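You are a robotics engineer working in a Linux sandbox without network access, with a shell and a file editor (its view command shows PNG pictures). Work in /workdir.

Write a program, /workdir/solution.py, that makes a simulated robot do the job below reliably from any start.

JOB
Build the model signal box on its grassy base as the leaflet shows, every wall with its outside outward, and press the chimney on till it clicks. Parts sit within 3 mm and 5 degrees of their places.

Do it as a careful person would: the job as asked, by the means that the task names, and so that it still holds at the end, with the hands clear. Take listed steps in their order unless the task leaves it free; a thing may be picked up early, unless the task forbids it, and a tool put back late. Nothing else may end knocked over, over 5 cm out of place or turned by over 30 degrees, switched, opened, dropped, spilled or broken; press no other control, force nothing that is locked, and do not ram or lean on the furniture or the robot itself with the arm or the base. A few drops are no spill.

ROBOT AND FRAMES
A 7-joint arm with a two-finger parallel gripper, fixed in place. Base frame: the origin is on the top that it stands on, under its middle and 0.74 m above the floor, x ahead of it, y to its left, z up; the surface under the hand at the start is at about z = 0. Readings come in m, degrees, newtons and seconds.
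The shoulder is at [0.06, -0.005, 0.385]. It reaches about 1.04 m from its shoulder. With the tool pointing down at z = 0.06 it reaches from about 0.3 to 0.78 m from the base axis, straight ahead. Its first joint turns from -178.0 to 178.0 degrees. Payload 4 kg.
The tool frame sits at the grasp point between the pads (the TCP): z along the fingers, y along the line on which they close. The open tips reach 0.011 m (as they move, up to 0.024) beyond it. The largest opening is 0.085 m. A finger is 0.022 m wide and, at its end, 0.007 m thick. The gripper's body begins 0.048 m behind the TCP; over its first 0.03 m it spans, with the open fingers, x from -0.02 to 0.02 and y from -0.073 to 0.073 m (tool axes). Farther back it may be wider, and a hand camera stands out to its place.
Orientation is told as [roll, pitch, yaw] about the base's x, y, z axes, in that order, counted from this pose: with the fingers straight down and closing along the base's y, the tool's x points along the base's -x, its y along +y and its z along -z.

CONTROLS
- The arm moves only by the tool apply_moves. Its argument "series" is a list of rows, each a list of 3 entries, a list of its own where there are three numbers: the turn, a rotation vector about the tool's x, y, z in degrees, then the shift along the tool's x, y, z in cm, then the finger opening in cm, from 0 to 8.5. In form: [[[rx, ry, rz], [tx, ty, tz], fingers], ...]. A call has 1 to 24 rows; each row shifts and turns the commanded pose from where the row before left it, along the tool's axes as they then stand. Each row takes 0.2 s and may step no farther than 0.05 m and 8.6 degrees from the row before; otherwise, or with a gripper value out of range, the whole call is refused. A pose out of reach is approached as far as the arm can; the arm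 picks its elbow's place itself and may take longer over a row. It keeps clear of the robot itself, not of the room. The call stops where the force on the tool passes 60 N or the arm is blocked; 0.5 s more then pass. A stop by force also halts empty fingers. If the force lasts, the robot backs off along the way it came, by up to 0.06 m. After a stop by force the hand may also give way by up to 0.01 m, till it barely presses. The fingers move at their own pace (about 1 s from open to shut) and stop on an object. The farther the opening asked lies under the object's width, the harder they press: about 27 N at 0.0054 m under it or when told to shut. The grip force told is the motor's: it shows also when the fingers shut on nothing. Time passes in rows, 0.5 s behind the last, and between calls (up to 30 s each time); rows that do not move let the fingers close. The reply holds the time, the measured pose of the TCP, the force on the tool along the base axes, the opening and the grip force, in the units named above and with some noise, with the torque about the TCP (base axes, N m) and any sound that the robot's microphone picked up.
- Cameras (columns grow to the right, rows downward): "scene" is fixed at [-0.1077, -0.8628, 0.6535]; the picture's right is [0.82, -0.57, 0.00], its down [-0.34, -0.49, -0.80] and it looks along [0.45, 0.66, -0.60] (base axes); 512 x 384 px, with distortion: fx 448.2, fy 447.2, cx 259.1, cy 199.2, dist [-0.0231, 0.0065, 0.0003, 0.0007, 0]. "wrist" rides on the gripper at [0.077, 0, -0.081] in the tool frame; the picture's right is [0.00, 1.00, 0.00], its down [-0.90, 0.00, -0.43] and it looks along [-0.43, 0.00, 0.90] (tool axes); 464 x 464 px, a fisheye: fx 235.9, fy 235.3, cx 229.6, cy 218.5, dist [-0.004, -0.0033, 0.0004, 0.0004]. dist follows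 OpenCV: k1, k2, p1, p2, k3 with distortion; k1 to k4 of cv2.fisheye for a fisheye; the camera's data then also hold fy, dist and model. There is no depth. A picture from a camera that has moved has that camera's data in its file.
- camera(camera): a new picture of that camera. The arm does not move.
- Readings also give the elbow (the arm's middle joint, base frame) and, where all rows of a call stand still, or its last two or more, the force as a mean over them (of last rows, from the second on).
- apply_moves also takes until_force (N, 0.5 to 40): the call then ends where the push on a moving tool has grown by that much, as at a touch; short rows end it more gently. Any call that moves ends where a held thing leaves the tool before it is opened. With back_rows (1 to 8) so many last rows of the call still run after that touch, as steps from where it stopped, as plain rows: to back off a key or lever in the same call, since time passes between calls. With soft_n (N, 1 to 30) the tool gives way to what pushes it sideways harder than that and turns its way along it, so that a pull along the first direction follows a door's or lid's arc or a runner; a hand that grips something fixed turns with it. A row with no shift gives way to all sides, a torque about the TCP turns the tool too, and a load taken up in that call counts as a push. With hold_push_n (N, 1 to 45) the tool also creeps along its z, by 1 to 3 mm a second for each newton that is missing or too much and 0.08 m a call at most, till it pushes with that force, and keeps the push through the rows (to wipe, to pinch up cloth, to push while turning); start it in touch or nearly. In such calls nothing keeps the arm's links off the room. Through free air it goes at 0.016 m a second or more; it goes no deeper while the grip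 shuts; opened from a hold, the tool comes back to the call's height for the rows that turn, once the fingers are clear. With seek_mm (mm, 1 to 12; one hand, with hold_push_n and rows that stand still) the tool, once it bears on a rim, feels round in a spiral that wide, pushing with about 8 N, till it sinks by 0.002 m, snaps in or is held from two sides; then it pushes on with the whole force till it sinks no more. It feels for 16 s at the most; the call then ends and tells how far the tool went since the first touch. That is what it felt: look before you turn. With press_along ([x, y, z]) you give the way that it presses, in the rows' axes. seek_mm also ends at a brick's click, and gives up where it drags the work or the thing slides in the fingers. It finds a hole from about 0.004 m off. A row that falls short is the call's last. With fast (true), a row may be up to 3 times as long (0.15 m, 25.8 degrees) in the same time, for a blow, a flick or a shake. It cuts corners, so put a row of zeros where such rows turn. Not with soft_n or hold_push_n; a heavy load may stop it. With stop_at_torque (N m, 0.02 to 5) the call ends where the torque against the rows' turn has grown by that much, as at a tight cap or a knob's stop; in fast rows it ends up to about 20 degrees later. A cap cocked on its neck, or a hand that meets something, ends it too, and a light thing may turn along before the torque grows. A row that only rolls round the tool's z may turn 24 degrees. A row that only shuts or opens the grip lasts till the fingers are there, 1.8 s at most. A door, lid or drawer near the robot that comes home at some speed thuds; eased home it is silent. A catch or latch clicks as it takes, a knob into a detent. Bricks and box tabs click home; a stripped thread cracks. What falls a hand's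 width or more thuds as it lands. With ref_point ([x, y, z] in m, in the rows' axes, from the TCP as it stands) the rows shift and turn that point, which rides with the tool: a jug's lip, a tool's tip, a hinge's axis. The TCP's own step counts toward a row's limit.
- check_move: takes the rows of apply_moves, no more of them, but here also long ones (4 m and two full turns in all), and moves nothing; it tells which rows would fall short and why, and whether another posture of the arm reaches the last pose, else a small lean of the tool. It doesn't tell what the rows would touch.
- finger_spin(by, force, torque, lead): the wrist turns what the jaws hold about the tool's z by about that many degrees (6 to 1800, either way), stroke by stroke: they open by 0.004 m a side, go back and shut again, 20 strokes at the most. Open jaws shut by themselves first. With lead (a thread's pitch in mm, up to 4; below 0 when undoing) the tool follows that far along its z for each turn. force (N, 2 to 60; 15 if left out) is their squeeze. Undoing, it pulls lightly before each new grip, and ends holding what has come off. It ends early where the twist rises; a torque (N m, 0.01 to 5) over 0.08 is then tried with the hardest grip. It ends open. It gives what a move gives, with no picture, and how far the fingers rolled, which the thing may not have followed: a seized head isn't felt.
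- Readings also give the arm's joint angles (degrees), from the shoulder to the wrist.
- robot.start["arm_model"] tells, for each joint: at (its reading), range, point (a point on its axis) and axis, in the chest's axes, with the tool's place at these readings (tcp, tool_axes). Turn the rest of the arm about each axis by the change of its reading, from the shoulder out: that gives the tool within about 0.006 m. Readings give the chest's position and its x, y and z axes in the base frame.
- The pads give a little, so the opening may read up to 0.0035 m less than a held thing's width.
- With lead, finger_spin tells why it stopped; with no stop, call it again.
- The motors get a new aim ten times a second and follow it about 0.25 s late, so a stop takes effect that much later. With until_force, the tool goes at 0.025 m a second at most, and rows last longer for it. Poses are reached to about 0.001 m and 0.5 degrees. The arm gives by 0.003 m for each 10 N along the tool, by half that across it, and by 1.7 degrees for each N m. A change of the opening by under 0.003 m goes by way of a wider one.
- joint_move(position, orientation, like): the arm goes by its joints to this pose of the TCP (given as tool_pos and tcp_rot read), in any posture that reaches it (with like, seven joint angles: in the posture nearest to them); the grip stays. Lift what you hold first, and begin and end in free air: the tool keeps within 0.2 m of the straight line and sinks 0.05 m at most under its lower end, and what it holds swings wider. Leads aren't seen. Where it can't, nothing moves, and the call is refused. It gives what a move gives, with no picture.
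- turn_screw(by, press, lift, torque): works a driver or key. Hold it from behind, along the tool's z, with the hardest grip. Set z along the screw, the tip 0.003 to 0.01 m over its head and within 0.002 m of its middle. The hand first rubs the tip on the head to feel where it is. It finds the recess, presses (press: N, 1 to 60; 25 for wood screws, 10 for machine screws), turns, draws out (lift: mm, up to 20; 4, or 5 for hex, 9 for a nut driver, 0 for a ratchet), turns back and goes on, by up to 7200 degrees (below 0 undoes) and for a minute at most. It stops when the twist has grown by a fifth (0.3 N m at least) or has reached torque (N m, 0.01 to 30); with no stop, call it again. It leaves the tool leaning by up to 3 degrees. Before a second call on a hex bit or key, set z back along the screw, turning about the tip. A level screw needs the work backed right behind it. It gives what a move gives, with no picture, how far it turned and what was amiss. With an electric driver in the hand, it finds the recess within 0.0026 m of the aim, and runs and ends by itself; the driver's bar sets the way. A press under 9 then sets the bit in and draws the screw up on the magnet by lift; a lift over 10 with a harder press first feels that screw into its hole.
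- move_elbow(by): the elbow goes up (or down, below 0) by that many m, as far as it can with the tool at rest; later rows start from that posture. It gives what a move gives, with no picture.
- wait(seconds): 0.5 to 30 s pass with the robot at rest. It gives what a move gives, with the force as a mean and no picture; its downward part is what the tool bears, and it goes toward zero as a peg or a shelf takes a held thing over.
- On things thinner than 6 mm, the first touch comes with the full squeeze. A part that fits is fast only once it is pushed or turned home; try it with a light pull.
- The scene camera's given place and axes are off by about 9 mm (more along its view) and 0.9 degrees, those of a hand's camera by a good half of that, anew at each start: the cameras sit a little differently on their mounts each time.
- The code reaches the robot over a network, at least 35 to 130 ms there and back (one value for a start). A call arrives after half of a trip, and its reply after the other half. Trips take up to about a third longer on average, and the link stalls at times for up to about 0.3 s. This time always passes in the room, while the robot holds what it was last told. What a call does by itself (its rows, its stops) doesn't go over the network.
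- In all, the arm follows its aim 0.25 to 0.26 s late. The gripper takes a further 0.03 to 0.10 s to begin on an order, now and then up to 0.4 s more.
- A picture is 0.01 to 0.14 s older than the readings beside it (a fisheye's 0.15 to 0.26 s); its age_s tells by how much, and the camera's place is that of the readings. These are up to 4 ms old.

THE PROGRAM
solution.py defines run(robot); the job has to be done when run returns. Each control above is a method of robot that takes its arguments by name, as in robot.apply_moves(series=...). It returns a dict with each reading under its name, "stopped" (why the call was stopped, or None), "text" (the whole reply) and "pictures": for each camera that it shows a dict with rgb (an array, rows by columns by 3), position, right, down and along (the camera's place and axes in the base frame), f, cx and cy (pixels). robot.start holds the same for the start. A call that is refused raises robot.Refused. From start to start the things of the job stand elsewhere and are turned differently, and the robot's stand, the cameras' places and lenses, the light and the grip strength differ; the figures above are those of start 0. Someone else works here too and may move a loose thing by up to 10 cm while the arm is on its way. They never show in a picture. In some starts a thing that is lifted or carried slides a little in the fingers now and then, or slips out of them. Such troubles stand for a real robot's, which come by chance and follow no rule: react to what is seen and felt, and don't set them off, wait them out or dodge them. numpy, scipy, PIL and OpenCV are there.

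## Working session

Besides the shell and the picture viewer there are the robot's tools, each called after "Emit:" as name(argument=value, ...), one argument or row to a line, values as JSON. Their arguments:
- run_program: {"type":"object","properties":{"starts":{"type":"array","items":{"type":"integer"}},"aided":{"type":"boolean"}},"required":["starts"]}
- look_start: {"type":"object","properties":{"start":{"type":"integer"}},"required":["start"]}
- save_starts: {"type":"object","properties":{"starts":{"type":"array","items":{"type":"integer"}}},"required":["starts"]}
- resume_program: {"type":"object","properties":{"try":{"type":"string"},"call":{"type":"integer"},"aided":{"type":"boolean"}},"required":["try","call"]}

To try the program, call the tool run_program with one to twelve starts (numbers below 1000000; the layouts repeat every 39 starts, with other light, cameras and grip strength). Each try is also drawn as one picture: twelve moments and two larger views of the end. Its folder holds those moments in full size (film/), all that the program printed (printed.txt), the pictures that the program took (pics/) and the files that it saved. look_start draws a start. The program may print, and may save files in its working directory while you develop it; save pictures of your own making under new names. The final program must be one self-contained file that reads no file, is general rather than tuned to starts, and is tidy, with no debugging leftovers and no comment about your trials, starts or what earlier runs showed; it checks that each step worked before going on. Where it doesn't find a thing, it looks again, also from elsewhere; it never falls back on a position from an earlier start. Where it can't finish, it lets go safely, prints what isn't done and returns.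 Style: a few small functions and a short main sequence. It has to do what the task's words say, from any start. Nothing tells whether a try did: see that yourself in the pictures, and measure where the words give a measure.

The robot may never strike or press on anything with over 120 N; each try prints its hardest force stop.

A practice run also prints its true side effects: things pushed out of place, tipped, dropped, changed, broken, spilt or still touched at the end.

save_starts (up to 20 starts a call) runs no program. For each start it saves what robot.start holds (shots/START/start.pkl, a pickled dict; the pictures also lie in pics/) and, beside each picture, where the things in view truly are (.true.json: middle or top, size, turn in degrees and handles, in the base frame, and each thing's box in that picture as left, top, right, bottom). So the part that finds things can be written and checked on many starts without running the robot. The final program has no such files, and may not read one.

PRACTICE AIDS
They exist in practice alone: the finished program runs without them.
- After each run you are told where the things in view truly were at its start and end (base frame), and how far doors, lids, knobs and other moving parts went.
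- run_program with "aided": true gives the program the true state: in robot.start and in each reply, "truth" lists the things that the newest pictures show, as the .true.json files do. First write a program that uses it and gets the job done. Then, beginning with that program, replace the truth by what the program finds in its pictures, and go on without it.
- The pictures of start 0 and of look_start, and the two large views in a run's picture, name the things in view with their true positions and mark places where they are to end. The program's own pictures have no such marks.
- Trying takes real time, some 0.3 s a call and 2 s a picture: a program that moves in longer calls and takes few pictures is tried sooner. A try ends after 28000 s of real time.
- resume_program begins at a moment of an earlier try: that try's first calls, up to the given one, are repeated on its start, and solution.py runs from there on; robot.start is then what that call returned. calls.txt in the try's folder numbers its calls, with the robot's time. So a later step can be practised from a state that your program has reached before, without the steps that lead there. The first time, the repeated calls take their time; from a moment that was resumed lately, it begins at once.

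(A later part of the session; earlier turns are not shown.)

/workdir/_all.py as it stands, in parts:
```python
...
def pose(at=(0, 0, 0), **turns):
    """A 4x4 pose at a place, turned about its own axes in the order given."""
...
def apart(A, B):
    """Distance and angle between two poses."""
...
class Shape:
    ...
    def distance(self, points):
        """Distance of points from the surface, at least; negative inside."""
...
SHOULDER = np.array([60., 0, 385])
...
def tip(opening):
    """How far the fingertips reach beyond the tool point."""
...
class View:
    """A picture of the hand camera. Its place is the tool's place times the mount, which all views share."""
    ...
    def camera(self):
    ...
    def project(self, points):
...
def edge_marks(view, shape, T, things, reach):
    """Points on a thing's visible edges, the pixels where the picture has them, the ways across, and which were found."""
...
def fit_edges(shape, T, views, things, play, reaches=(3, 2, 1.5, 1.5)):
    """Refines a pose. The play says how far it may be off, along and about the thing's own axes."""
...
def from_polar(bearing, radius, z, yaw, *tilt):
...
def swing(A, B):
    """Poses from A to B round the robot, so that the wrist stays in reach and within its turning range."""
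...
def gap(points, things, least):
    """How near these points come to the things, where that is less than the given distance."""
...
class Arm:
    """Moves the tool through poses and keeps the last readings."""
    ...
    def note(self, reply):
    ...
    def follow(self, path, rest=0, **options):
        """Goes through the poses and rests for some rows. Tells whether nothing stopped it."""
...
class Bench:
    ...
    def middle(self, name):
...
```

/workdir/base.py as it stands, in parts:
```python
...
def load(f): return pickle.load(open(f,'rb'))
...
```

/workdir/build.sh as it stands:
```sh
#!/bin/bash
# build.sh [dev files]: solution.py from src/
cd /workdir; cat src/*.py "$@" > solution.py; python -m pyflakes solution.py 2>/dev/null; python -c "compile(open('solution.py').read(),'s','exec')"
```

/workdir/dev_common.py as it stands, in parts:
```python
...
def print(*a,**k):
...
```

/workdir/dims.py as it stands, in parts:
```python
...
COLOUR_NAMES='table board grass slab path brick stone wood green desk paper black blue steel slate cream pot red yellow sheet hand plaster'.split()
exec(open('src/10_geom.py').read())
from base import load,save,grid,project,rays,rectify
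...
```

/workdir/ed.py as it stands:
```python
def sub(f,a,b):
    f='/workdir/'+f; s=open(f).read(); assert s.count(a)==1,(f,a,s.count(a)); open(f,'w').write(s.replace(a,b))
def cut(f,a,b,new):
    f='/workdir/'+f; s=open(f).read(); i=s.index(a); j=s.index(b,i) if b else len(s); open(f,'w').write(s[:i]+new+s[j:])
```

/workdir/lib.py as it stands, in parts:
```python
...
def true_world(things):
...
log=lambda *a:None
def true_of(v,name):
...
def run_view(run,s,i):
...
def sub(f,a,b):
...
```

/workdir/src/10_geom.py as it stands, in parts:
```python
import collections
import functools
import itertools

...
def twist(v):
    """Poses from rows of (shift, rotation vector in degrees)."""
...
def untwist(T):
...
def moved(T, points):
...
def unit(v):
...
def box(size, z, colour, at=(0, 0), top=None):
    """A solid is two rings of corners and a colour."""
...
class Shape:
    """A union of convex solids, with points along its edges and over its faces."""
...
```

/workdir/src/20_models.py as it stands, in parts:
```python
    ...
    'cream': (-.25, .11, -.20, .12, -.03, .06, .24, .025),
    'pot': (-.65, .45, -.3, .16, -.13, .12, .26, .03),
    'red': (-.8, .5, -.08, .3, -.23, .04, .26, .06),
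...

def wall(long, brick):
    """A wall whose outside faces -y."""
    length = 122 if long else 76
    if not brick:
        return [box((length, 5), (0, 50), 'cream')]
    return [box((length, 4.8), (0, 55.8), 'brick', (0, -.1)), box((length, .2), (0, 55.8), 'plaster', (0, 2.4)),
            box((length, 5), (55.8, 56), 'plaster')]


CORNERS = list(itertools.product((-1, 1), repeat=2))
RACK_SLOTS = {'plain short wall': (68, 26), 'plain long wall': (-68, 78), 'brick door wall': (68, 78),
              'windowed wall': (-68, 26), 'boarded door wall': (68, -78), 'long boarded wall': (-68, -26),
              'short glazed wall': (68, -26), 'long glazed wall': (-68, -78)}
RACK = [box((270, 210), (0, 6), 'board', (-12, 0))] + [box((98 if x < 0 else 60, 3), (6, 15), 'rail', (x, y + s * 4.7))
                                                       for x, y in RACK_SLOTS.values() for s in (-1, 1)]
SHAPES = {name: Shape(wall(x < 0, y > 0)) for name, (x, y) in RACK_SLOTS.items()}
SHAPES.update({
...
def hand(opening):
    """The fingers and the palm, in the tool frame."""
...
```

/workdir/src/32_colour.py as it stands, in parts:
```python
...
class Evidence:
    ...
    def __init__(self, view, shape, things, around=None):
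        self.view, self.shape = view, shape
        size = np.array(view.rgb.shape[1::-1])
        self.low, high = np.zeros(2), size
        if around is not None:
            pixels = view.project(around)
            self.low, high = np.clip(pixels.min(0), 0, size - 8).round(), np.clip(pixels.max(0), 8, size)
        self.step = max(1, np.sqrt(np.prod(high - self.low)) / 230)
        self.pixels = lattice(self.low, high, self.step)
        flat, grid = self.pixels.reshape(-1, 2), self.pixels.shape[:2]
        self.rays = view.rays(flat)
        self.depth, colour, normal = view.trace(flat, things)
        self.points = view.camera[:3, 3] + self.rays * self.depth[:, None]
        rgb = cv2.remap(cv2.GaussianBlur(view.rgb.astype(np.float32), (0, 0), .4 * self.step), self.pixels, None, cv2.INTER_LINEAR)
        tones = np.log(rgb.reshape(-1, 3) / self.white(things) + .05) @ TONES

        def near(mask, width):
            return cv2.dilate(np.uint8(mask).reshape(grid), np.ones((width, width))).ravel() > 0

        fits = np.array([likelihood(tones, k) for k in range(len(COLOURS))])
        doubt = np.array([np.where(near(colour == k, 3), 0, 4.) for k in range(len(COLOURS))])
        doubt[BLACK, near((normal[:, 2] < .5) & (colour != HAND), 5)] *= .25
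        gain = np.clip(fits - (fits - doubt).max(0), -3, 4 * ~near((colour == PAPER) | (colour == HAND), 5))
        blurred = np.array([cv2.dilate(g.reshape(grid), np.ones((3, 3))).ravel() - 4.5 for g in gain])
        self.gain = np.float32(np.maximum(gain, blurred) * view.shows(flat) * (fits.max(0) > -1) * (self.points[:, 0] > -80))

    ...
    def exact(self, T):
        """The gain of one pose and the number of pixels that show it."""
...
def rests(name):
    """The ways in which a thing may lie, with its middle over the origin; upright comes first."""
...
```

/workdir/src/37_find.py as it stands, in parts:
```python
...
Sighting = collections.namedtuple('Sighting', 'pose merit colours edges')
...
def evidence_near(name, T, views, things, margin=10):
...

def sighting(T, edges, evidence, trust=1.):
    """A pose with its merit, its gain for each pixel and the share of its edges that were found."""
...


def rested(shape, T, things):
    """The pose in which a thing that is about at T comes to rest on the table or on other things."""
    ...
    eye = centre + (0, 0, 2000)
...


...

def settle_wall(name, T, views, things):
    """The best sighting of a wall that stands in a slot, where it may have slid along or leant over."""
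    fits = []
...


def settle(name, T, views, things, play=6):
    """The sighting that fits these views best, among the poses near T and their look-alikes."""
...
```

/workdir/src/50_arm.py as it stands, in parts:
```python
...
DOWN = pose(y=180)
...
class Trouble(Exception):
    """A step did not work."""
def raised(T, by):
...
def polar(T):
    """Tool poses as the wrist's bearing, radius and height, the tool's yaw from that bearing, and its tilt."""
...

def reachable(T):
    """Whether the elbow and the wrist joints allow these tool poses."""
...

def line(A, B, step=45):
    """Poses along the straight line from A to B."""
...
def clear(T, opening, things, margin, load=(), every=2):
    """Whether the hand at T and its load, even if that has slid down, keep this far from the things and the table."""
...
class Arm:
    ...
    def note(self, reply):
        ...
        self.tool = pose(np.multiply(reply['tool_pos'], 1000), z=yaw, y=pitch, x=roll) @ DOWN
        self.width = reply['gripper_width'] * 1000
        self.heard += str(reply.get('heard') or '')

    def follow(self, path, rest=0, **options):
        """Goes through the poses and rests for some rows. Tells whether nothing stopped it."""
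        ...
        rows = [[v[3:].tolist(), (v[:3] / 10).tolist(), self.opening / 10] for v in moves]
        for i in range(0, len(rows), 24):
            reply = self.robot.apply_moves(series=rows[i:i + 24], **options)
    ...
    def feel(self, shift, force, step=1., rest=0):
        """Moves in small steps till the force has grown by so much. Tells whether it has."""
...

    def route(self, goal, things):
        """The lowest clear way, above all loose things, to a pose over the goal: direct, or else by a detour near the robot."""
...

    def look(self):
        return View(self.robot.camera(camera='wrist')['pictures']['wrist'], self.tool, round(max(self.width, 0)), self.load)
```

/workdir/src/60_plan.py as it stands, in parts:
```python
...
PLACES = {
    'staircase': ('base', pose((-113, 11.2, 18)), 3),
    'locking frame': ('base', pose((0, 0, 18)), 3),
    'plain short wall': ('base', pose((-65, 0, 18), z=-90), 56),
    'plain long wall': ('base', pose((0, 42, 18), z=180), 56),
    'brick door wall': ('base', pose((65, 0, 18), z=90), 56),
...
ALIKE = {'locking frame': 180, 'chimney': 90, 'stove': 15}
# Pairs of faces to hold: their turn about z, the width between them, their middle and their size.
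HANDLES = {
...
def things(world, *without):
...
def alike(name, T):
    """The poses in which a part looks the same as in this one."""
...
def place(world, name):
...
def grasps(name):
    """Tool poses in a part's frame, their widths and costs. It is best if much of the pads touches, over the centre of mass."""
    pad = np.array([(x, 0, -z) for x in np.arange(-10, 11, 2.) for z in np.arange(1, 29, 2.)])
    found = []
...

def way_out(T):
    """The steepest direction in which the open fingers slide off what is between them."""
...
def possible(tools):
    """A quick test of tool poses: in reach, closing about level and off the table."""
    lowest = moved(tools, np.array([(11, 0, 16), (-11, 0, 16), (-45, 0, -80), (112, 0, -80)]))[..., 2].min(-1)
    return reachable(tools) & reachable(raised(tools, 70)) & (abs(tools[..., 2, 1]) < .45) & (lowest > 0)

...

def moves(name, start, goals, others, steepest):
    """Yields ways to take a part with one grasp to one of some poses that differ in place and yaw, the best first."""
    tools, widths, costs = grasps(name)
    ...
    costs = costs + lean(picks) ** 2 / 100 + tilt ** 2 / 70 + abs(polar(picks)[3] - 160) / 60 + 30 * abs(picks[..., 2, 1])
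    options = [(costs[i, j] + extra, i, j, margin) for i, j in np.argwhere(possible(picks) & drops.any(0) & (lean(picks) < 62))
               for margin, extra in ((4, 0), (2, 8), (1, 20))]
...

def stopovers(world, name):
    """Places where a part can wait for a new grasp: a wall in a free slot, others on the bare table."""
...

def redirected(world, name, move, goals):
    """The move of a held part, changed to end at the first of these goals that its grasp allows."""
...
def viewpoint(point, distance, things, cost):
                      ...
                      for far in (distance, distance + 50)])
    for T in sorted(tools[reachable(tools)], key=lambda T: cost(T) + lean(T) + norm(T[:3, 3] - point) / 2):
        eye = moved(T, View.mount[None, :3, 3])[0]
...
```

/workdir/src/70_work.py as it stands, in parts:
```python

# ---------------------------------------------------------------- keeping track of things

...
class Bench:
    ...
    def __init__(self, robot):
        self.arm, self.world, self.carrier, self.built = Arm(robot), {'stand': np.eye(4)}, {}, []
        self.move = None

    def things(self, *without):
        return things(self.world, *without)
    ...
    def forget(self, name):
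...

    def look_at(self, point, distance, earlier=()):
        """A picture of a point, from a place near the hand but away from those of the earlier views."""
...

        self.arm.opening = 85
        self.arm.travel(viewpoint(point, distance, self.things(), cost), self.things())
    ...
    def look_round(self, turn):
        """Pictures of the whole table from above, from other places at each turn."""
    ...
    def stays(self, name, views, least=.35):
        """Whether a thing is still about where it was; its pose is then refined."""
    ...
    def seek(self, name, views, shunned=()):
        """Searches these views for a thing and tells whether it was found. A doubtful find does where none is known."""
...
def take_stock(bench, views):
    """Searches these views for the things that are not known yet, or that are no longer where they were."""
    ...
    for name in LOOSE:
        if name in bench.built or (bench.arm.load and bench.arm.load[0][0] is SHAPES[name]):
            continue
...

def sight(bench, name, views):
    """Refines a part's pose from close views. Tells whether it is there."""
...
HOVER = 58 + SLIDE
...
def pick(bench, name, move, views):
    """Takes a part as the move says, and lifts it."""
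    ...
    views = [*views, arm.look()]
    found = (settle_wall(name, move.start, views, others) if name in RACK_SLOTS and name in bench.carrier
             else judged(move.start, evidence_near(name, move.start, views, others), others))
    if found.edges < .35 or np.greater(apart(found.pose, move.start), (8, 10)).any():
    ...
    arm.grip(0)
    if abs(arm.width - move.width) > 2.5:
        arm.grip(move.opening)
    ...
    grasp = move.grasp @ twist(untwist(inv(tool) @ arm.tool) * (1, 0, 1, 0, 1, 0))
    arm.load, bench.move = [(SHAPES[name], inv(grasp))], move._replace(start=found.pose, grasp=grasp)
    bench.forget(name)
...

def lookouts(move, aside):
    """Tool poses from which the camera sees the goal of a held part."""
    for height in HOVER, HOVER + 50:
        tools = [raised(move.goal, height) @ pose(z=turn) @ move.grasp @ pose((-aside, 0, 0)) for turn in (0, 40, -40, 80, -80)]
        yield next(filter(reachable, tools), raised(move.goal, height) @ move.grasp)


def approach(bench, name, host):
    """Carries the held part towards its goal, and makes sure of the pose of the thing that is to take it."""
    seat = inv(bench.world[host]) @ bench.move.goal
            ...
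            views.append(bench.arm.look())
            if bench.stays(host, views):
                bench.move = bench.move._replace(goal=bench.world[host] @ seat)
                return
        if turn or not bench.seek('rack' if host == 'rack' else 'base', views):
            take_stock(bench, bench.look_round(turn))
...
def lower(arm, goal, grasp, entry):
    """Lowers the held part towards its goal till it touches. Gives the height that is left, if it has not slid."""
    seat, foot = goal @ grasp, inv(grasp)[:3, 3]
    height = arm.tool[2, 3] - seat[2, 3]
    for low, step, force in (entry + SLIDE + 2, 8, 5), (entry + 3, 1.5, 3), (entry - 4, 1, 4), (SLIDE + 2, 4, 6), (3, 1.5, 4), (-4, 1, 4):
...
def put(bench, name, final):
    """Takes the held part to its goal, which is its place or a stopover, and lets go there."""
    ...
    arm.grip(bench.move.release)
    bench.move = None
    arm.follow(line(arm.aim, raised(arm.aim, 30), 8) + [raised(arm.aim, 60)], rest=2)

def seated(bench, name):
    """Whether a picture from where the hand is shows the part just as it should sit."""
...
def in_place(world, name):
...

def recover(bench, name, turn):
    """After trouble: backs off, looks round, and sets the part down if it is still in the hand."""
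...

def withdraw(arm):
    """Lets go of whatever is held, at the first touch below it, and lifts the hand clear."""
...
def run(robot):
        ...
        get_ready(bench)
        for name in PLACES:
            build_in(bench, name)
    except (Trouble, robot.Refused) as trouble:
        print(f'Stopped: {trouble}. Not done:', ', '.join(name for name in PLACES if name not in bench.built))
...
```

Emit:
resume_program(
  try="016_start31",
  call=200,
)

```text
start 31: the program ran to its end; ended at 356 s after 13 calls; force stops 0; side effects: cabin lower right is still touched; picture: runs/021_start31/film.png
truly, at the start (base frame, m): grassy kit base middle [0.296, 0.091, 0.04], turned 19.0 degrees; windowed long brick wall middle [0.311, 0.436, 0.034], turned -90.0 degrees; plain long brick wall middle [0.363, 0.436, 0.034], turned -90.0 degrees; plain short brick wall middle [0.311, 0.3, 0.034], turned -90.0 degrees; brick door wall middle [0.363, 0.3, 0.034], turned -90.0 degrees; long boarded wall middle [0.259, 0.436, 0.031], turned -90.0 degrees; boarded door wall middle [0.207, 0.3, 0.031], turned -90.0 degrees; short glazed wall middle [0.259, 0.3, 0.031], turned -90.0 degrees; locking frame middle [0.264, -0.372, 0.009], turned -16.0 degrees; cabin floor middle [0.252, -0.17, 0.041], turned -90.0 degrees; lever frame middle [0.469, -0.321, 0.018], turned 24.0 degrees; round stove middle [0.497, -0.195, 0.018], turned -29.0 degrees; slate roof middle [0.393, -0.175, 0.03], turned -90.0 degrees; brick staircase middle [0.139, -0.27, 0.037], turned 2.0 degrees; brick chimney middle [0.151, -0.219, 0.024], turned 89.0 degrees; signal box leaflet middle [0.57, 0.08, 0.133], turned -90.0 degrees
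truly, at the end (base frame, m): grassy kit base middle [0.296, 0.091, 0.04], turned 19.0 degrees; windowed long brick wall middle [0.311, 0.436, 0.034], turned -90.0 degrees; plain long brick wall middle [0.317, 0.142, 0.046], turned -161.0 degrees; plain short brick wall middle [0.269, 0.081, 0.046], turned -71.0 degrees; brick door wall middle [0.398, 0.131, 0.141], turned 124.0 degrees; long glazed wall middle [0.207, 0.436, 0.031], turned -90.0 degrees; short glazed wall middle [0.259, 0.3, 0.031], turned -90.0 degrees; locking frame middle [0.33, 0.103, 0.031], turned -161.0 degrees; cabin floor middle [0.252, -0.17, 0.041], turned -90.0 degrees; lever frame middle [0.469, -0.321, 0.018], turned 24.0 degrees; round stove middle [0.497, -0.195, 0.018], turned -29.0 degrees; slate roof middle [0.393, -0.175, 0.03], turned -90.0 degrees; brick staircase middle [0.22, 0.076, 0.049], turned 19.0 degrees; brick chimney middle [0.151, -0.219, 0.024], turned 89.0 degrees; signal box leaflet middle [0.57, 0.08, 0.133], turned -90.0 degrees; slotted wall board middle [0.285, 0.38, 0.008], turned -90.0 degrees
True
346.6 [0.4664, 0.1891, 0.2509] [21.9, 3.7, -74.3] [50.8, 20.4, 33.0, 123.4, 143.1, -20.5, -64.0] None 0.0044
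flip it found no way there; nothing moved
same 348.6 [0.4664, 0.1891, 0.2507] [21.9, 3.7, -74.4] [50.8, 20.4, 33.0, 123.4, 143.1, -20.5, -64.0] None 0.0044
none 349.5 [0.4665, 0.1891, 0.2509] [21.9, 3.6, -74.4] [52.4, 20.7, 35.1, 123.5, 141.2, -21.0, -62.1] None 0.0044
flip it found no way there; nothing moved
half it found no way there; nothing moved
canon it found no way there; nothing moved
{'stopped': 'None', 'text': 'would fall short: row 21, 22 (row 21: joint 6, 7 at its end (1 is at the shoulder); short by 0.004 m and 7.0 degrees; another posture of the arm reaches the last pose)', 'would fall short': 'row 21, 22 (row 21: joint 6, 7 at its end (1 is at the shoulder); short by 0.004 m and 7.0 degrees; another posture of the arm reaches the last pose)', 'pictures': '{}'}
False [ -4.5086742   -7.79242305  -5.1          1.68975292  -0.22846356
 -15.39886748]
```

```bash
cd /workdir && cat > dev1.py <<'E'


def run(robot):
    arm=Arm(robot); J=lambda:np.array(robot.wait(seconds=.5)['joint angles'])
    P=lambda r,z,yaw,out,side=0:from_polar(-30,r,z,yaw,*(pose(z=-30)[:2,:2]@(side,-out)))
    for T in P(330,150,180,0),P(330,150,180,22),P(330,150,180,33),P(330,150,250,22),P(400,100,110,30):
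        arm.follow(swing(arm.aim,T),rest=2); r=robot.move_elbow(by=.3); j=np.array(r['joint angles']); print('at',j)
        for s in 1,-1:
            like=j*(1,1,1,1,1,-1,1)+np.array((0,0,0,0,-s,0,s))*150
            try:
                r=robot.joint_move(position=list(r['tool_pos']),orientation=list(r['tcp_rot']),like=like.tolist()); print(' flip',s,r['joint angles'])
                r=robot.joint_move(position=list(r['tool_pos']),orientation=list(r['tcp_rot']),like=j.tolist()); print(' back',r['joint angles'])
            except robot.Refused as e: print(' ',s,e)
        arm.note(r); arm.aim=arm.tool
    arm.follow(swing(arm.aim,P(300,150,180,0))); print('cart',J())
    for out,side in (60,0),(45,30),(20,30),(0,0),(60,0),(45,-30),(20,-30),(0,0),(20,30),(45,30),(60,0),(0,0):
        print(out,side,arm.follow(swing(arm.aim,P(300,150,180,out,side))),J())
E
./build.sh dev1.py
```

```text
(no output)
```

Emit:
run_program(
  starts=[0],
  aided=true,
)

```text
start 0: the program ran to its end; ended at 232 s after 56 calls; force stops 0; side effects: none; picture: runs/022_start0/film.png
truly, at the start (base frame, m): grassy kit base middle [0.302, -0.117, 0.04], turned -86.0 degrees; windowed long brick wall middle [0.311, 0.236, 0.034], turned -90.0 degrees; plain long brick wall middle [0.363, 0.236, 0.034], turned -90.0 degrees; plain short brick wall middle [0.311, 0.1, 0.034], turned -90.0 degrees; brick door wall middle [0.363, 0.1, 0.034], turned -90.0 degrees; long glazed wall middle [0.207, 0.236, 0.031], turned -90.0 degrees; long boarded wall middle [0.259, 0.236, 0.031], turned -90.0 degrees; boarded door wall middle [0.207, 0.1, 0.031], turned -90.0 degrees; short glazed wall middle [0.259, 0.1, 0.031], turned -90.0 degrees; locking frame middle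 [0.367, -0.54, 0.019], turned -65.0 degrees; cabin floor middle [0.252, -0.37, 0.041], turned -90.0 degrees; lever frame middle [0.463, -0.545, 0.014], turned 89.0 degrees; round stove middle [0.281, -0.56, 0.018], turned -138.0 degrees; slate roof middle [0.393, -0.375, 0.03], turned -90.0 degrees; brick staircase middle [0.071, -0.441, 0.031], turned 43.0 degrees; brick chimney middle [0.084, -0.331, 0.018], turned 61.0 degrees
truly, at the end (base frame, m): grassy kit base middle [0.302, -0.117, 0.04], turned -86.0 degrees; windowed long brick wall middle [0.311, 0.236, 0.034], turned -90.0 degrees; plain long brick wall middle [0.363, 0.236, 0.034], turned -90.0 degrees; plain short brick wall middle [0.311, 0.1, 0.034], turned -90.0 degrees; brick door wall middle [0.363, 0.1, 0.034], turned -90.0 degrees; long glazed wall middle [0.207, 0.236, 0.031], turned -90.0 degrees; long boarded wall middle [0.259, 0.236, 0.031], turned -90.0 degrees; boarded door wall middle [0.207, 0.1, 0.031], turned -90.0 degrees; short glazed wall middle [0.259, 0.1, 0.031], turned -90.0 degrees; locking frame middle [0.367, -0.54, 0.019], turned -65.0 degrees; cabin floor middle [0.252, -0.37, 0.041], turned -90.0 degrees; lever frame middle [0.463, -0.545, 0.014], turned 89.0 degrees; round stove middle [0.281, -0.56, 0.018], turned -138.0 degrees; slate roof middle [0.393, -0.375, 0.03], turned -90.0 degrees; brick staircase middle [0.071, -0.441, 0.031], turned 43.0 degrees; brick chimney middle [0.084, -0.331, 0.018], turned 61.0 degrees
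at [-28.2  18.7   2.5 123.1  -1.2  38.2   1.4]
 flip 1 [-67.4, 27.5, -50.3, 122.1, -148.6, -44.0, 146.7]
 back [-25.6, 18.5, 5.2, 123.5, -1.9, 37.8, 2.1]
 flip -1 [-13.3, 19.1, 20.6, 123.8, 170.0, -38.7, -169.4]
 back [-29.0, 18.5, 1.1, 123.5, -0.1, 37.8, 0.1]
at [-29.4  19.    1.1 122.8  -0.8  16.5   0.9]
 flip 1 [-52.7, 21.8, -28.7, 122.2, -144.1, -19.7, 145.6]
 back [-28.9, 18.8, 1.9, 123.2, -3.0, 15.9, 3.3]
 flip -1 [-12.7, 19.4, 22.2, 123.6, 153.2, -17.9, -153.6]
 back [-31.2, 18.9, -1.0, 123.2, 0.4, 15.7, 0.0]
at [-29.6  18.9   0.5 123.    0.7   5.2  -0.5]
 flip 1 [-39.1, 19.6, -11.4, 123.0, -136.8, -6.2, 137.7]
 back [-29.3, 18.9, 1.3, 123.4, -6.9, 4.6, 7.4]
 flip -1 [-22.9, 18.8, 9.5, 123.7, 138.8, -5.8, -138.8]
 back [-30.7, 18.9, -0.4, 125.6, 90.3, 0.2, -89.6]
at [-55.2  22.5 -32.3 122.1  39.7  20.6  32. ]
 flip 1 [-2.7, 20.9, 35.3, 123.9, -39.8, 21.0, 109.0]
 back [-53.7, 22.1, -30.1, 121.9, 36.4, 20.3, 35.3]
 flip -1 [-23.4, 18.8, 8.2, 123.2, 170.5, -16.5, -100.8]
 back [-53.8, 22.0, -30.8, 122.4, 39.9, 20.3, 31.2]
at [-29.   31.8   1.8 113.5 -15.7   5.1 -54.4]
 flip 1 [-33.7, 32.0, -5.0, 113.4, -154.5, -5.1, 85.4]
 back [-29.5, 31.8, 1.1, 113.9, -16.1, 4.1, -53.8]
 flip -1 [-7.6, 34.4, 32.0, 114.8, 99.1, -18.0, -174.4]
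 back [-29.3, 31.7, 0.9, 114.3, -9.3, 3.3, -60.9]
cart [-45.   17.2 -17.6 127.5   8.5  36.5  -8.7]
60 0 True [-18.8  16.   14.6 128.3  12.4 -24.2 -13.2]
45 30 True [-51.3  18.1 -25.6 127.4  60.6 -22.2 -66.8]
20 30 True [ -46.8   17.4  -19.8  127.4  119.8  -27.2 -128.4]
0 0 True [  -1.7   17.5   35.9  129.   163.   -37.9 -159.6]
60 0 True [ -68.5   23.6  -48.9  126.8  147.6   29.6 -139.4]
45 -30 True [-50.8  17.9 -24.4 127.4 112.   35.7 -99.7]
20 -30 True [-49.7  17.9 -23.1 127.   71.2  38.5 -60. ]
0 0 True [-66.8  22.7 -45.8 127.1  25.5  39.6 -26.5]
20 30 True [-78.6  32.3 -66.7 126.5  12.3  14.1 -18.7]
45 30 True [-75.7  28.5 -60.1 126.6  14.9 -10.2 -15.6]
60 0 True [-42.8  17.  -14.9 127.6  -7.2 -24.    9.5]
0 0 True [-20.3  16.2  12.8 128.1  -6.   36.5   7.6]
```

```bash
cd /workdir && python - <<'E'
from ed import *
# models
sub('src/20_models.py',"    'pot': (","    'glass': (-.4, .05, -.09, .3, -.01, .02, .2, .035),\n    'pot': (")
cut('src/20_models.py',"def wall(long","CORNERS = ",'''def wall(long, brick):
    """A wall whose outside faces -y."""
    length = 122 if long else 76
    if not brick:
        return [box((length, 5), (0, 50), 'cream')]
    return [box((length, 4.9), (.1, 55.9), 'brick'), box((length - 8, .2), (.1, 55.9), 'plaster', (0, 2.4)),
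            box((length - .2, 4.8), (0, 56), 'plaster')]


def patch(width, z, colour, x=0, through=False):
    """A door, window or band on a wall's outside."""
    return box((width, 5.2 if through else .2), z, colour, (x, 0 if through else -2.5))


''')
sub('src/20_models.py',"SHAPES = {name: Shape(wall(x < 0, y > 0)) for name, (x, y) in RACK_SLOTS.items()}",
'''PATCHES = {'brick door wall': [patch(16.4, (2, 43.3), 'green')],
           'windowed wall': [patch(21, (19.5, 42), 'glass', x) for x in (-34, 0, 34)],
           'boarded door wall': [patch(68, (16.5, 19), 'green'), patch(16.4, (2, 43.7), 'green', -12.8)],
           'long boarded wall': [patch(115, (16.5, 19), 'green')],
           'short glazed wall': [patch(68, (16.5, 19), 'green'), patch(64, (19, 45), 'glass', through=True)],
           'long glazed wall': [patch(115, (16.5, 19), 'green'), patch(110, (19, 45), 'glass', through=True)]}
SHAPES = {name: Shape(wall(x < 0, y > 0) + PATCHES.get(name, [])) for name, (x, y) in RACK_SLOTS.items()}''')
# arm
cut('src/50_arm.py',"def reachable(T):","def line(",'''def wrist_bend(T):
    """The angle by which the tool points below the forearm's line, and the angle between the two."""
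    bearing, radius, z = polar(T)[:3]
    span, turn = np.hypot(radius, z), np.radians(bearing)
    droop = np.arccos(np.clip((span ** 2 + 314.4 ** 2 - 420.8 ** 2) / (2 * 314.4 * span), -1, 1)) - np.arctan2(z, radius)
    out, down = np.cos(turn) * T[..., 0, 2] + np.sin(turn) * T[..., 1, 2], -T[..., 2, 2]
    return np.degrees([np.arctan2(down, out) - droop, np.arccos(np.clip(np.cos(droop) * out + np.sin(droop) * down, -1, 1))])


def reachable(T):
    """Whether the elbow and the wrist joints allow these tool poses."""
    bearing, radius, z, yaw = polar(T)[:4]
    return (radius > 252) & (np.hypot(radius, z) < 716) & (abs(yaw - 180) < 160) & (abs(bearing) < 125) & (wrist_bend(T)[1] < 105)


''')
sub('src/50_arm.py',"        self.width = reply['gripper_width'] * 1000\n","        self.width, self.joints = reply['gripper_width'] * 1000, reply['joint angles']\n")
cut('src/50_arm.py',"    def follow(self","        for i in range(0, len(rows)",'''    def rows(self, path):
        moves = [untwist(inv(A) @ B) for A, B in zip(path, path[1:])]
        return [[v[3:].tolist(), (v[:3] / 10).tolist(), self.opening / 10] for v in moves]

    def follow(self, path, rest=0, **options):
        """Goes through the poses and rests for some rows. Tells whether nothing stopped it."""
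        path = [self.aim, *path]
        path += path[-1:] * rest
        rows = self.rows(path)
''')
cut('src/50_arm.py',"    def route(self","    def look(self",'''    def allows(self, path):
        """Whether the joints can follow these poses."""
        rows = self.rows([self.aim, *path[::-(len(path) // 25 + 1)][::-1]])
        return 'would fall short' not in self.robot.check_move(series=rows)

    def route(self, goal, things):
        """The lowest clear way, above all loose things, to a pose over the goal: direct, or else by a detour near the robot."""
        openings = {round(max(self.width, 0))} | (set() if self.load else {round(self.opening)})
        points = np.vstack([hand(min(openings)).corners, *(moved(P, shape.corners) for shape, P in self.load)])
        for margin, height, detour in itertools.product((14, 4, -4), range(82, 300, 14), (False, True)):
            up, over = (raised(T, max(0, height - moved(T, points)[:, 2].min())) for T in (self.aim, goal))
            bearing, _, z, yaw = (polar(up) + polar(over))[:4] / 2
            via = from_polar(bearing, 400, z, yaw, 0, 0)
            path = [up, *(swing(up, via) + swing(via, over) if detour else swing(up, over))]
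            if all(clear(T, opening, things, margin, self.load, 4) for T in path[::-1] for opening in openings):
                path = line(self.aim, up)[:-1] + path[int(up[2, 3] == self.aim[2, 3]):]
                if self.allows(path):
                    return path
        raise Trouble('there is no clear way')

    def unwind(self, things):
        """Brings a wrist that has flipped over, or an elbow that has strayed, back to the usual posture, high over the table."""
        yaw = np.clip(polar(self.aim)[3] - self.joints[6] / 2, 10, 350)
        there, usual = (from_polar(-50, 330, 200, turn, -19, -16) for turn in (yaw, 180))
        if not self.follow(self.route(there, things), rest=2):
            raise Trouble('the arm was stopped on its way')
        orientation = Rotation.from_matrix((usual @ DOWN)[:3, :3]).as_euler('xyz', degrees=True)
        with contextlib.suppress(self.robot.Refused):
            self.note(self.robot.joint_move(position=(usual[:3, 3] / 1000).tolist(), orientation=orientation.tolist(),
                                            like=[-50, 15, 0, 120, 0, 22, 0]))
            self.aim = self.tool

    def travel(self, goal, things):
        """Goes over the goal and feels its way down from there."""
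        if not self.load and (abs(self.joints[4]) > 100 or abs(self.joints[2]) > 75):
            self.unwind(things)
        path = self.route(goal, things)
        if not self.follow(path, rest=2):
            raise Trouble('the arm was stopped on its way')
        if path[-1][2, 3] > goal[2, 3] + .01 and self.feel(goal[:3, 3] - path[-1][:3, 3], 7, 15, rest=2):
            raise Trouble('the hand met something')

''')
sub('src/10_geom.py',"import collections\n","import collections\nimport contextlib\n")
sub('src/60_plan.py',"for T in sorted(tools[reachable(tools)], key","for T in sorted(tools[reachable(tools) & (wrist_bend(tools)[0] > 8)], key")
# wall fit
cut('src/37_find.py',"def settle_wall(","def settle(",'''def twins(shape, T):
    """A pose, and those in which the thing is turned over but fills about the same room."""
    return [T @ pose(shape.middle, **{axis: turn}) @ pose(-shape.middle) for axis, turn in zip('xxyz', (0, 180, 180, 180))]


def ends_found(shape, T, views, things, along):
    """The share that is found in place of those edges which tell where a thing is along a line."""
    hits, total = 0, 3
    for view in views:
        points, pixels, across, found = edge_marks(view, shape, T, things, 1.5)
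        here = view.project(moved(T, points))
        weight = np.abs(((view.project(moved(T, points) + along) - here) * across).sum(1))
        hits, total = hits + weight @ (found & (np.abs(((here - pixels) * across).sum(1)) < .7)), total + weight.sum()
    return hits / total


def settle_wall(name, T, views, things):
    """The best sighting of a wall that stands in a slot, where it may have slid along, leant over or be the wrong way round."""
    shape, evidence = SHAPES[name], evidence_near(name, T, views, things)
    along, foot = unit(np.cross(T[:3, 1], (0, 0, 1))), moved(T, shape.middle[None])[0]
    foot[2] = moved(T, shape.corners)[:, 2].min()
    shifts, turns = np.array([3 * along + (0, 0, .1), 2 * along + (0, 0, 1)]) @ T[:3, :3]
    play = np.abs(np.r_[shifts + (0, .7, 0), turns]) + .05
    fits = []
    for leaning in 0, -8, 8:
        if all(edges < .6 for _, edges in fits):
            fits.append(fit_edges(shape, twist([*foot, *leaning * along]) @ pose(-foot) @ T, views, things, play))
    T = max(fits, key=lambda fit: fit[1])[0]
    shifted = [pose(x * along) @ T for x in np.arange(-14, 15, 1.5)]
    shifted.sort(key=lambda T: -ends_found(shape, T, views, things, along))
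    fits = [fit_edges(shape, T, views, things, play, (2, 1.5, 1.5)) for T in shifted[:4]]
    return max((sighting(*fit, evidence) for fit in fits), key=lambda s: ends_found(shape, s.pose, views, things, along))


''')
E
cat > test_wall.py <<'E'
from lib import *
run=int(sys.argv[1]); out=[]
for s in map(int,sys.argv[2:]):
    prev=None
    for l in open(f'runs/{run:03d}_start{s}/log.txt'):
        m=re.match(r'\[\d+ v(\d+)\] settle_wall (.*) -> S',l)
        if not m: continue
        i,n=int(m[1]),m[2]; v=run_view(run,s,i); vs=[run_view(run,s,i-1),v] if prev==(i-1,n) else [v]; View.mount=v.d['mount']
        t=true_of(v,n); W=v.d['world']; prev=(i,n)
        if not t or t['tilt']>20: continue
        T0=true_world([t])[n]; T=W[n].copy(); c=np.array(t['centre'])*1000; ex=lambda T:(moved(T,SHAPES[n].middle[None])[0]-c)@T[:3,:3]
        T=T@pose((-ex(T)[0]+np.random.default_rng(i).uniform(-5,5),0,0)); t0=time.time()
        f=settle_wall(n,T,vs,things(W,n)); e=ex(f.pose); face=max(abs(unit(u.camera[:3,3]-c)@T[:3,1]) for u in vs)
        out.append((e[0],e[1],f.edges,f.colours,time.time()-t0))
        if abs(e[0])>1.2 or abs(e[1])>1.2 or f.edges<.5 or f.colours<.3: print(s,i,n,len(vs),e,f'e{f.edges:.2f} c{f.colours:.2f} face {face:.2f} ends {ends_found(SHAPES[n],f.pose,vs,things(W,n),T[:3,0]):.2f}')
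out=np.array(out); print(len(out),out.mean(0),out.std(0))
E
python test_wall.py 16 6 14 19 25 > o1 & python test_wall.py 16 33 37 7 18 > o2; wait; cat o1 o2
```

```text
6 21 plain short wall 2 [-2.16  0.04  0.13] e0.69 c2.92 face 0.17 ends 0.44
6 29 plain long wall 2 [-1.81  0.69 -0.03] e0.83 c3.03 face 0.07 ends 0.39
14 53 boarded door wall 1 [-16.84  -0.3   -0.01] e0.56 c-0.59 face 0.17 ends 0.57
14 54 boarded door wall 2 [ 0.7  -0.09 -0.11] e0.69 c0.29 face 0.17 ends 0.50
14 60 long boarded wall 1 [ 4.74 -0.42  0.  ] e0.80 c0.20 face 0.05 ends 0.32
19 82 long glazed wall 1 [ 0.59 -0.62  0.01] e0.82 c0.25 face 0.04 ends 0.57
25 54 boarded door wall 1 [-0.28  0.51 -0.  ] e0.74 c0.04 face 0.02 ends 0.59
70 [-0.18  0.02  0.74  2.22  0.74] [2.13 0.32 0.08 1.17 0.28]
33 73 boarded door wall 1 [-4.01  0.41 -0.01] e0.71 c1.01 face 0.15 ends 0.61
37 69 boarded door wall 2 [ 0.28 -0.16 -0.24] e0.70 c0.11 face 0.35 ends 0.80
37 80 long glazed wall 1 [-13.4   -0.82  -0.02] e0.66 c1.17 face 0.15 ends 0.53
37 83 long glazed wall 1 [ 0.49 -0.7  -0.02] e0.70 c0.28 face 0.04 ends 0.47
37 84 long glazed wall 2 [ 0.41 -0.76 -0.05] e0.81 c0.23 face 0.04 ends 0.61
7 38 windowed wall 1 [-12.59   0.34   0.  ] e0.67 c2.64 face 0.06 ends 0.32
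7 56 boarded door wall 1 [-2.31  0.37 -0.01] e0.54 c1.25 face 0.30 ends 0.27
7 68 long glazed wall 1 [-5.16 -0.76 -0.01] e0.66 c1.34 face 0.17 ends 0.49
18 40 windowed wall 1 [-1.68 -0.94  0.69] e0.29 c1.62 face 0.28 ends 0.16
18 41 windowed wall 2 [-9.52 -0.92  0.76] e0.39 c1.69 face 0.34 ends 0.20
78 [-0.48 -0.15  0.72  2.01  0.74] [2.45 0.36 0.1  1.11 0.29]
```

```bash
cd /workdir && python - <<'E'
from ed import *
P='src/60_plan.py'
cut(P,"# Pairs of faces to hold","Move = ",'''# Pairs of faces to hold: their middle with y across them, the width between them, and their size along x and z.
HANDLES = {
    'staircase': [(pose((10, 0, 35)), 22, (28, 24)), (pose((0, 0, 3), z=90), 70, (22, 6))],
    'locking frame': [(pose((0, 0, 16)), 18.2, (40, 20)), (pose((0, 0, 13), z=90), 70, (18, 26))],
    'lever frame': [(pose((0, 0, 7)), 13.8, (40, 14)), (pose((0, 0, 7), z=90), 60, (14, 14))],
    'floor': [(pose((-6, 13, 17)), 14, (36, 20))],
    'roof': [(pose((0, 0, 40)), 14.5, (40, 16))],
    'stove': [(pose((0, 0, 14)), 16, (6, 20))],
    'chimney': [(pose((0, 0, 17)), 16, (14, 22))],
}
for name in RACK_SLOTS:
    length, _, height = np.ptp(SHAPES[name].corners, axis=0)
    HANDLES[name] = [(pose((0, 0, height - 14)), 5, (56, 28)), (pose((0, 0, height / 2), x=90), height, (length, 5)),
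                     (pose((0, 0, height / 2), z=90, y=90), length, (height, 5))][:2 + int(length < 80)]
''')
cut(P,"    pad = np.array","def way_out",'''    pad = np.array([(x, 0, -z) for x in np.arange(-10.5, 11) for z in np.arange(.5, 28)])
    found = []
    for handle, width, (length, height) in HANDLES[name]:
        centre = moved(inv(handle), SHAPES[name].centre[None])[0]
        for tilt, x, z in itertools.product(range(-180, 180, 6), np.linspace(-1, 1, 7) * min(length / 2 + 4, 18),
                                            np.linspace(-1, 1, 11) * (height / 2 + 3.5)):
            tips = pose((x, 0, z), y=180 + tilt)
            touch = moved(tips, pad)
            touch = touch[(np.abs(touch[:, 0]) <= length / 2) & (np.abs(touch[:, 2]) <= height / 2)]
            if len(touch) > 14:
                cost = 15 * np.log(len(pad) / len(touch)) + np.abs(touch.mean(0) - centre) @ (.8, 0, .2) + np.hypot(x, z) / 5
                found += [(handle @ tips @ pose((0, 0, -tip(width)), z=flip), width, cost + width / 3) for flip in (0, 180)]
    return [np.array(column) for column in zip(*found)]


''')
sub(P,"""    lowest = moved(tools, np.array([(11, 0, 16), (-11, 0, 16), (-45, 0, -80), (112, 0, -80)]))[..., 2].min(-1)
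    return reachable(tools) & reachable(raised(tools, 70)) & (abs(tools[..., 2, 1]) < .45) & (lowest > 0)""",
"""    lowest = moved(tools, np.array([(11, 0, 12), (-11, 0, 12), (-45, 0, -80), (112, 0, -80)]))[..., 2].min(-1)
    return reachable(tools) & reachable(raised(tools, 70)) & (abs(tools[..., 2, 1]) < .72) & (lowest > 0)""")
sub(P,"def moves(name, start, goals, others, steepest):\n    \"\"\"Yields ways to take a part with one grasp to one of some poses that differ in place and yaw, the best first.\"\"\"",
"def moves(name, start, goals, others, steepest, failed):\n    \"\"\"Yields ways to take a part with one grasp to one of some poses that differ in place and yaw, the best first.\n    Tool poses like those that have failed come later.\"\"\"")
sub(P,"    options = [(costs","""    costs += np.clip(10 - wrist_bend(picks)[0], 0, 30) / 3
    for T in failed:
        costs += 8 * ((picks[..., :3, :3] * T[:3, :3]).sum((-1, -2)) > 2.9)
    options = [(costs""")
cut(P,"def stopovers(","def redirected",'''def stances(name, T):
    """The ways in which a part can wait for a new grasp, those most like its pose T first. Walls can stand on end."""
    shape, ways = SHAPES[name], rests(name)
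    if name in RACK_SLOTS:
        ways = ways[:1] + [pose((0, 0, shape.bounds[-1, 0]), y=turn) @ pose(-shape.middle) for turn in (90, -90)]
    return sorted(ways, key=lambda way: -way[2, :3] @ T[2, :3])


def stopovers(world, name, stance):
    """Poses in which a part can wait for a new grasp: a wall in a free slot, others on the bare table."""
    others = things(world, name, 'rack')
    if name in RACK_SLOTS:
        slots = [world['rack'] @ pose((x, y, 6), z=turn) @ stance for x, y in RACK_SLOTS.values() for turn in (0, 180)]
        return [T for T in slots if gap(moved(T, SHAPES[name].points), others, 8) == 8]
    others = things(world, name)
    ring = np.array([(0, 0, 10)] + [pose(z=a)[:3, :3] @ (SHAPES[name].radius, 0, 10) for a in range(0, 360, 30)])
    spots = [(x, y, 0) for x in range(100, 601, 40) for y in range(-680, 681, 40)
             if 400 < np.hypot(x - SHOULDER[0], y) < 560 and gap(ring + (x, y, 0), others, 50) == 50]
    spots.sort(key=lambda spot: norm(spot - world[name][:3, 3]))
    return [pose(spot, z=yaw) @ stance for spot in spots[:12:3] for yaw in range(0, 360, 30)]


def plan(world, name, stops, failed=()):
    """The first move of a way that takes a part to its place with so many stopovers, or None."""
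    others, start = things(world, name), world[name]
    if not stops:
        return next(moves(name, start, alike(name, place(world, name)), others, 50 if name in RACK_SLOTS else 27, failed), None)
    for stance in stances(name, start) if stops > 1 else rests(name)[:1]:
        waits = stopovers(world, name, stance)
        for move in itertools.islice(moves(name, start, waits, others, 62, failed), 40 // stops ** 2) if waits else ():
            if plan({**world, name: move.goal}, name, stops - 1):
                return move


''')
F='src/37_find.py'
sub('src/32_colour.py',"        self.view, self.shape = view, shape\n","        self.view, self.shape, self.things = view, shape, things\n")
cut(F,"def sighting(","def rested",'''def sunk(shape, T, things):
    """The share of a thing that would lie inside the table or other things."""
    points = moved(T, (shape.points - 1.5 * shape.planes[shape.face, :3])[::len(shape.points) // 200 + 1])
    return np.any([points[:, 2] < 0, *(other.distance(moved(inv(P), points)) < 0 for other, P in things)], 0).mean()


def sighting(T, edges, evidence, trust=1.):
    """A pose with its merit, its gain for each pixel and the share of its edges that were found, less what is sunk."""
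    gain, area = sum(e.exact(T) for e in evidence)
    edges *= np.clip(1.1 - 2 * sunk(evidence[0].shape, T, evidence[0].things), 0, 1)
    return Sighting(T, trust * gain * edges ** 2, gain / (area + 20), edges)


''')
cut(F,"def twins(","def ends_found",'''def oriented(name, T, was, views, things):
    """A wall fills the same room in four poses. Gives the one whose colours fit, else the one least turned from how it was."""
    middle, evidence = pose(SHAPES[name].middle), evidence_near(name, T, views, things)
    twins = [T @ middle @ turn @ inv(middle) for turn in (pose(), pose(x=180), pose(y=180), pose(z=180))]
    return max(twins, key=lambda T: sighting(T, 1, evidence).colours - apart(T, was)[1] / 1200)


''')
sub(F,"where it may have slid along, leant over or be the wrong way round.","where it may have slid along or leant over.")
W='src/70_work.py'
sub(W,"        self.move = None\n\n    def things","        self.held, self.move, self.failed = None, None, []\n\n    def things")
cut(W,"    def look_at(","        self.arm.opening = 85",'''    def look_at(self, point, distance, earlier=(), face=(0, 0, 0)):
        """A picture of a point, from near the hand but away from the earlier views, and if need be with a face in sight."""
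        def cost(T):
            eye = moved(T, View.mount[None, :3, 3])[0]
            spacing = min([110] + [norm(eye - view.camera[:3, 3]) for view in earlier])
            facing = np.clip(unit(eye - point) @ face, -.5, .6)
            return abs(polar(T)[3] - polar(self.arm.aim)[3]) / 3 - 2 * spacing - 400 * abs(facing)

''')
sub(W,"if name in bench.built or (bench.arm.load and bench.arm.load[0][0] is SHAPES[name]):","if name in bench.built or name == bench.held:")
cut(W,"def sight(","# -------------------------------------------------","""def stands(name, T):
    return name in RACK_SLOTS and abs(T[2, 1]) < .25 and np.abs(T[2, :3]).max() > .96


def sight(bench, name, views, was):
    \"\"\"Refines a part's pose from close views. Tells whether it is there.\"\"\"
    T, others = bench.world[name], bench.things(name)
    found = (settle_wall if stands(name, T) else settle)(name, T, views, others)
    there = found.edges > .45 and found.colours > (0 if name in RACK_SLOTS else .7)
    if there:
        bench.world[name] = oriented(name, found.pose, was, views, others) if name in RACK_SLOTS else found.pose
    return there


def locate(bench, name):
    \"\"\"Makes sure of a part's pose with close views, and gives these. Where it isn't, the search goes farther and farther.\"\"\"
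    refuted, was = [], bench.world.get(name)
    for turn in range(6):
        views, T = [], bench.world.get(name)
        while T is not None and len(views) < 2:
            face = -T[:3, 1] * stands(name, T)
            views.append(bench.look_at(bench.middle(name), 130 + SHAPES[name].radius / 2, views, face))
            if sight(bench, name, views, was):
                return views
        if views:
            refuted.append(bench.middle(name))
        if turn % 2 or not views or not bench.seek(name, views):
            views = bench.look_round(turn)
            take_stock(bench, views)
            if name not in bench.carrier or apart(T, bench.world[name])[0] < 3:
                bench.forget(name)
                bench.seek(name, views, refuted[1:])
        else:
            bench.carrier.pop(name, None)
    raise Trouble('it is nowhere to be seen')


""")
sub(W,"""    found = (settle_wall(name, move.start, views, others) if name in RACK_SLOTS and name in bench.carrier
             else""","""    found = (settle_wall(name, move.start, views, others) if stands(name, move.start)
             else""")
sub(W,"    if abs(arm.width - move.width) > 2.5:","    if not -min(4, move.width / 2) < arm.width - move.width < 2.5:")
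sub(W,"    arm.load, bench.move = [(SHAPES[name], inv(grasp))], move._replace(start=found.pose, grasp=grasp)","    arm.load, bench.held, bench.move = [(SHAPES[name], inv(grasp))], name, move._replace(start=found.pose, grasp=grasp)")
cut(W,"def lookouts(","def approach",'''def lookouts(move, aside):
    """Tool poses from which the camera sees the goal of a held part."""
    at = move.goal[:3, 3]
    for height in HOVER, HOVER + 50:
        tools = [pose(at + (0, 0, height), z=turn) @ pose(-at) @ move.goal @ move.grasp for turn in (0, 40, -40, 80, -80)]
        yield next(filter(reachable, np.array(tools) @ pose((-aside, 0, 0))), tools[0])


''')
sub(W,"            if bench.stays(host, views):","            if bench.stays(host, views, .25 if host == 'rack' else .35):")
sub(W,"""        if turn or not bench.seek('rack' if host == 'rack' else 'base', views):""","""        if host in bench.built and (turn == 2 or bench.stays('base', views)):
            bench.built.remove(host)
            raise Trouble(f'the {host} is not as it was')
        if turn or not bench.seek('rack' if host == 'rack' else 'base', views):""")
sub(W,"    seat, foot = goal @ grasp, inv(grasp)[:3, 3]\n","    seat, shape = goal @ grasp, arm.load[0][0]\n    corners = moved(goal, shape.corners)\n    foot = moved(inv(seat), corners[corners[:, 2] < corners[:, 2].min() + 1]).mean(0)\n")
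sub(W,"    bench.move = None\n    arm.follow(line(arm.aim, raised(arm.aim, 30)","    bench.held = None\n    arm.follow(line(arm.aim, raised(arm.aim, 30)")
cut(W,"def recover(","def withdraw",'''def recover(bench, turn):
    """After trouble: backs off, looks round, and sets a part down if it is still in the hand."""
    arm, name, move = bench.arm, bench.held, bench.move
    arm.follow([], rest=2)
    T = arm.tool @ inv(move.grasp) if name else None
    if name and arm.width < 1.5:
        arm.load, bench.held = [], None
        bench.world[name] = raised(T, move.start[2, 3] - T[2, 3])
    arm.feel((0, 0, 40), 10, 10)
    if turn > 2 or not bench.held:
        take_stock(bench, bench.look_round(turn))
    if bench.held:
        waits = [wait for pose_ in (move.goal, move.start) for wait in stopovers({**bench.world, name: T}, name, stances(name, pose_)[0])]
        bench.move = redirected(bench.world, name, move, waits)
        put(bench, name, False)


def advance(bench, name):
    """Makes one move with a part. Tells whether it is in its place now."""
    views = locate(bench, name)
    if in_place(bench.world, name):
        return True
    for stops in range(3):
        move = plan(bench.world, name, stops, bench.failed)
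        if move:
            bench.failed.append(move.start @ move.grasp)
            pick(bench, name, move, views)
            put(bench, name, not stops)
            bench.failed = []
            return not stops and seated(bench, name)
    raise Trouble('there is no way to take it')


def build_in(bench, name):
    """Takes a part to its place, starting over after trouble."""
    trouble, host = None, PLACES[name][0]
    for turn in range(14):
        try:
            if trouble:
                recover(bench, turn)
            trouble = None
            if host not in ['base', *bench.built]:
                return
            if advance(bench, name):
                bench.carrier[name] = host
                return bench.built.append(name)
        except Trouble as error:
            trouble = error
            print(f'{name}: {trouble}')
    raise Trouble(f'the {name} is not in its place')


''')
sub(W,"""        for name in PLACES:
            build_in(bench, name)
""","""        for name in [*PLACES] * 3:
            if name not in bench.built:
                build_in(bench, name)
""")
E
cat test_plan.py
```

```text
from lib import *
View.mount=load('runs/008_start17/v000.pkl')['mount']
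SIDE=int(os.environ.get('SIDE',1))
def layout(s):
    tr={TRUE_NAMES.get(k,k):t for k,t in truth(s).items()}; W=true_world(truth(s).values()); W['base'][2,3]=0
    dy=round((W['plain long wall'][1,3]-236)/50)*50; dx=-50 if s==20 else 0
    W['rack']=W['plain long wall']@pose((68,-78,-6)); W['board']=pose((300+dx,-415+dy,0),z=-90)
    for k,(x,y) in RACK_SLOTS.items(): W[k]=W['rack']@pose((x,y,6))
    W['leaflet']=pose((570+dx,-120+dy,0),z=-90); W['room']=pose((660+dx,590+dy,0)); W['stand']=np.eye(4)
    for k,t in tr.items():
        if k in W and t['tilt']>45:
            R=rests(k)[SIDE]; W[k]=pose((*np.array(t['centre'][:2])*1000,0),z=t['yaw'])@R
        elif k in PLACES and k not in RACK_SLOTS:
            lo=moved(W[k],SHAPES[k].corners)[:,2].min(); W[k]=raised(W[k],max(0,-lo))
    return W
if __name__=='__main__':
  for s in map(int,sys.argv[1:]):
    W=layout(s); o=f'{s}: '; t0=time.time()
    for n in PLACES:
        if n not in W: o+=f'[{n} missing] '; W[n]=place(W,n); continue
        for k in range(4):
            t=time.time()
            try:
                viewpoint(moved(W[n],SHAPES[n].middle[None])[0],140+SHAPES[n].radius/2,things(W),lambda T:0)
                for stops in range(3):
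                    m=plan(W,n,stops)
                    if m: break
                else: raise Trouble('no grasp')
                final=not stops
            except Trouble as e: o+=f'!!{n}: {e} '; W[n]=place(W,n); break
            a,b=lean(m.start@m.grasp),lean(m.goal@m.grasp); t=time.time()-t
            if not final or max(a,b)>20 or t>3 or min(m.opening,m.release)-m.width<7: o+=f"{n[:12]}{'' if final else '*'} {a:.0f}/{b:.0f} o{m.opening-m.width:.0f}/{m.release-m.width:.0f}"+(f' {t:.0f}s' if t>3 else '')+'; '
            W[n]=m.goal
            if final: break
    print(o,round(time.time()-t0),flush=True)
```

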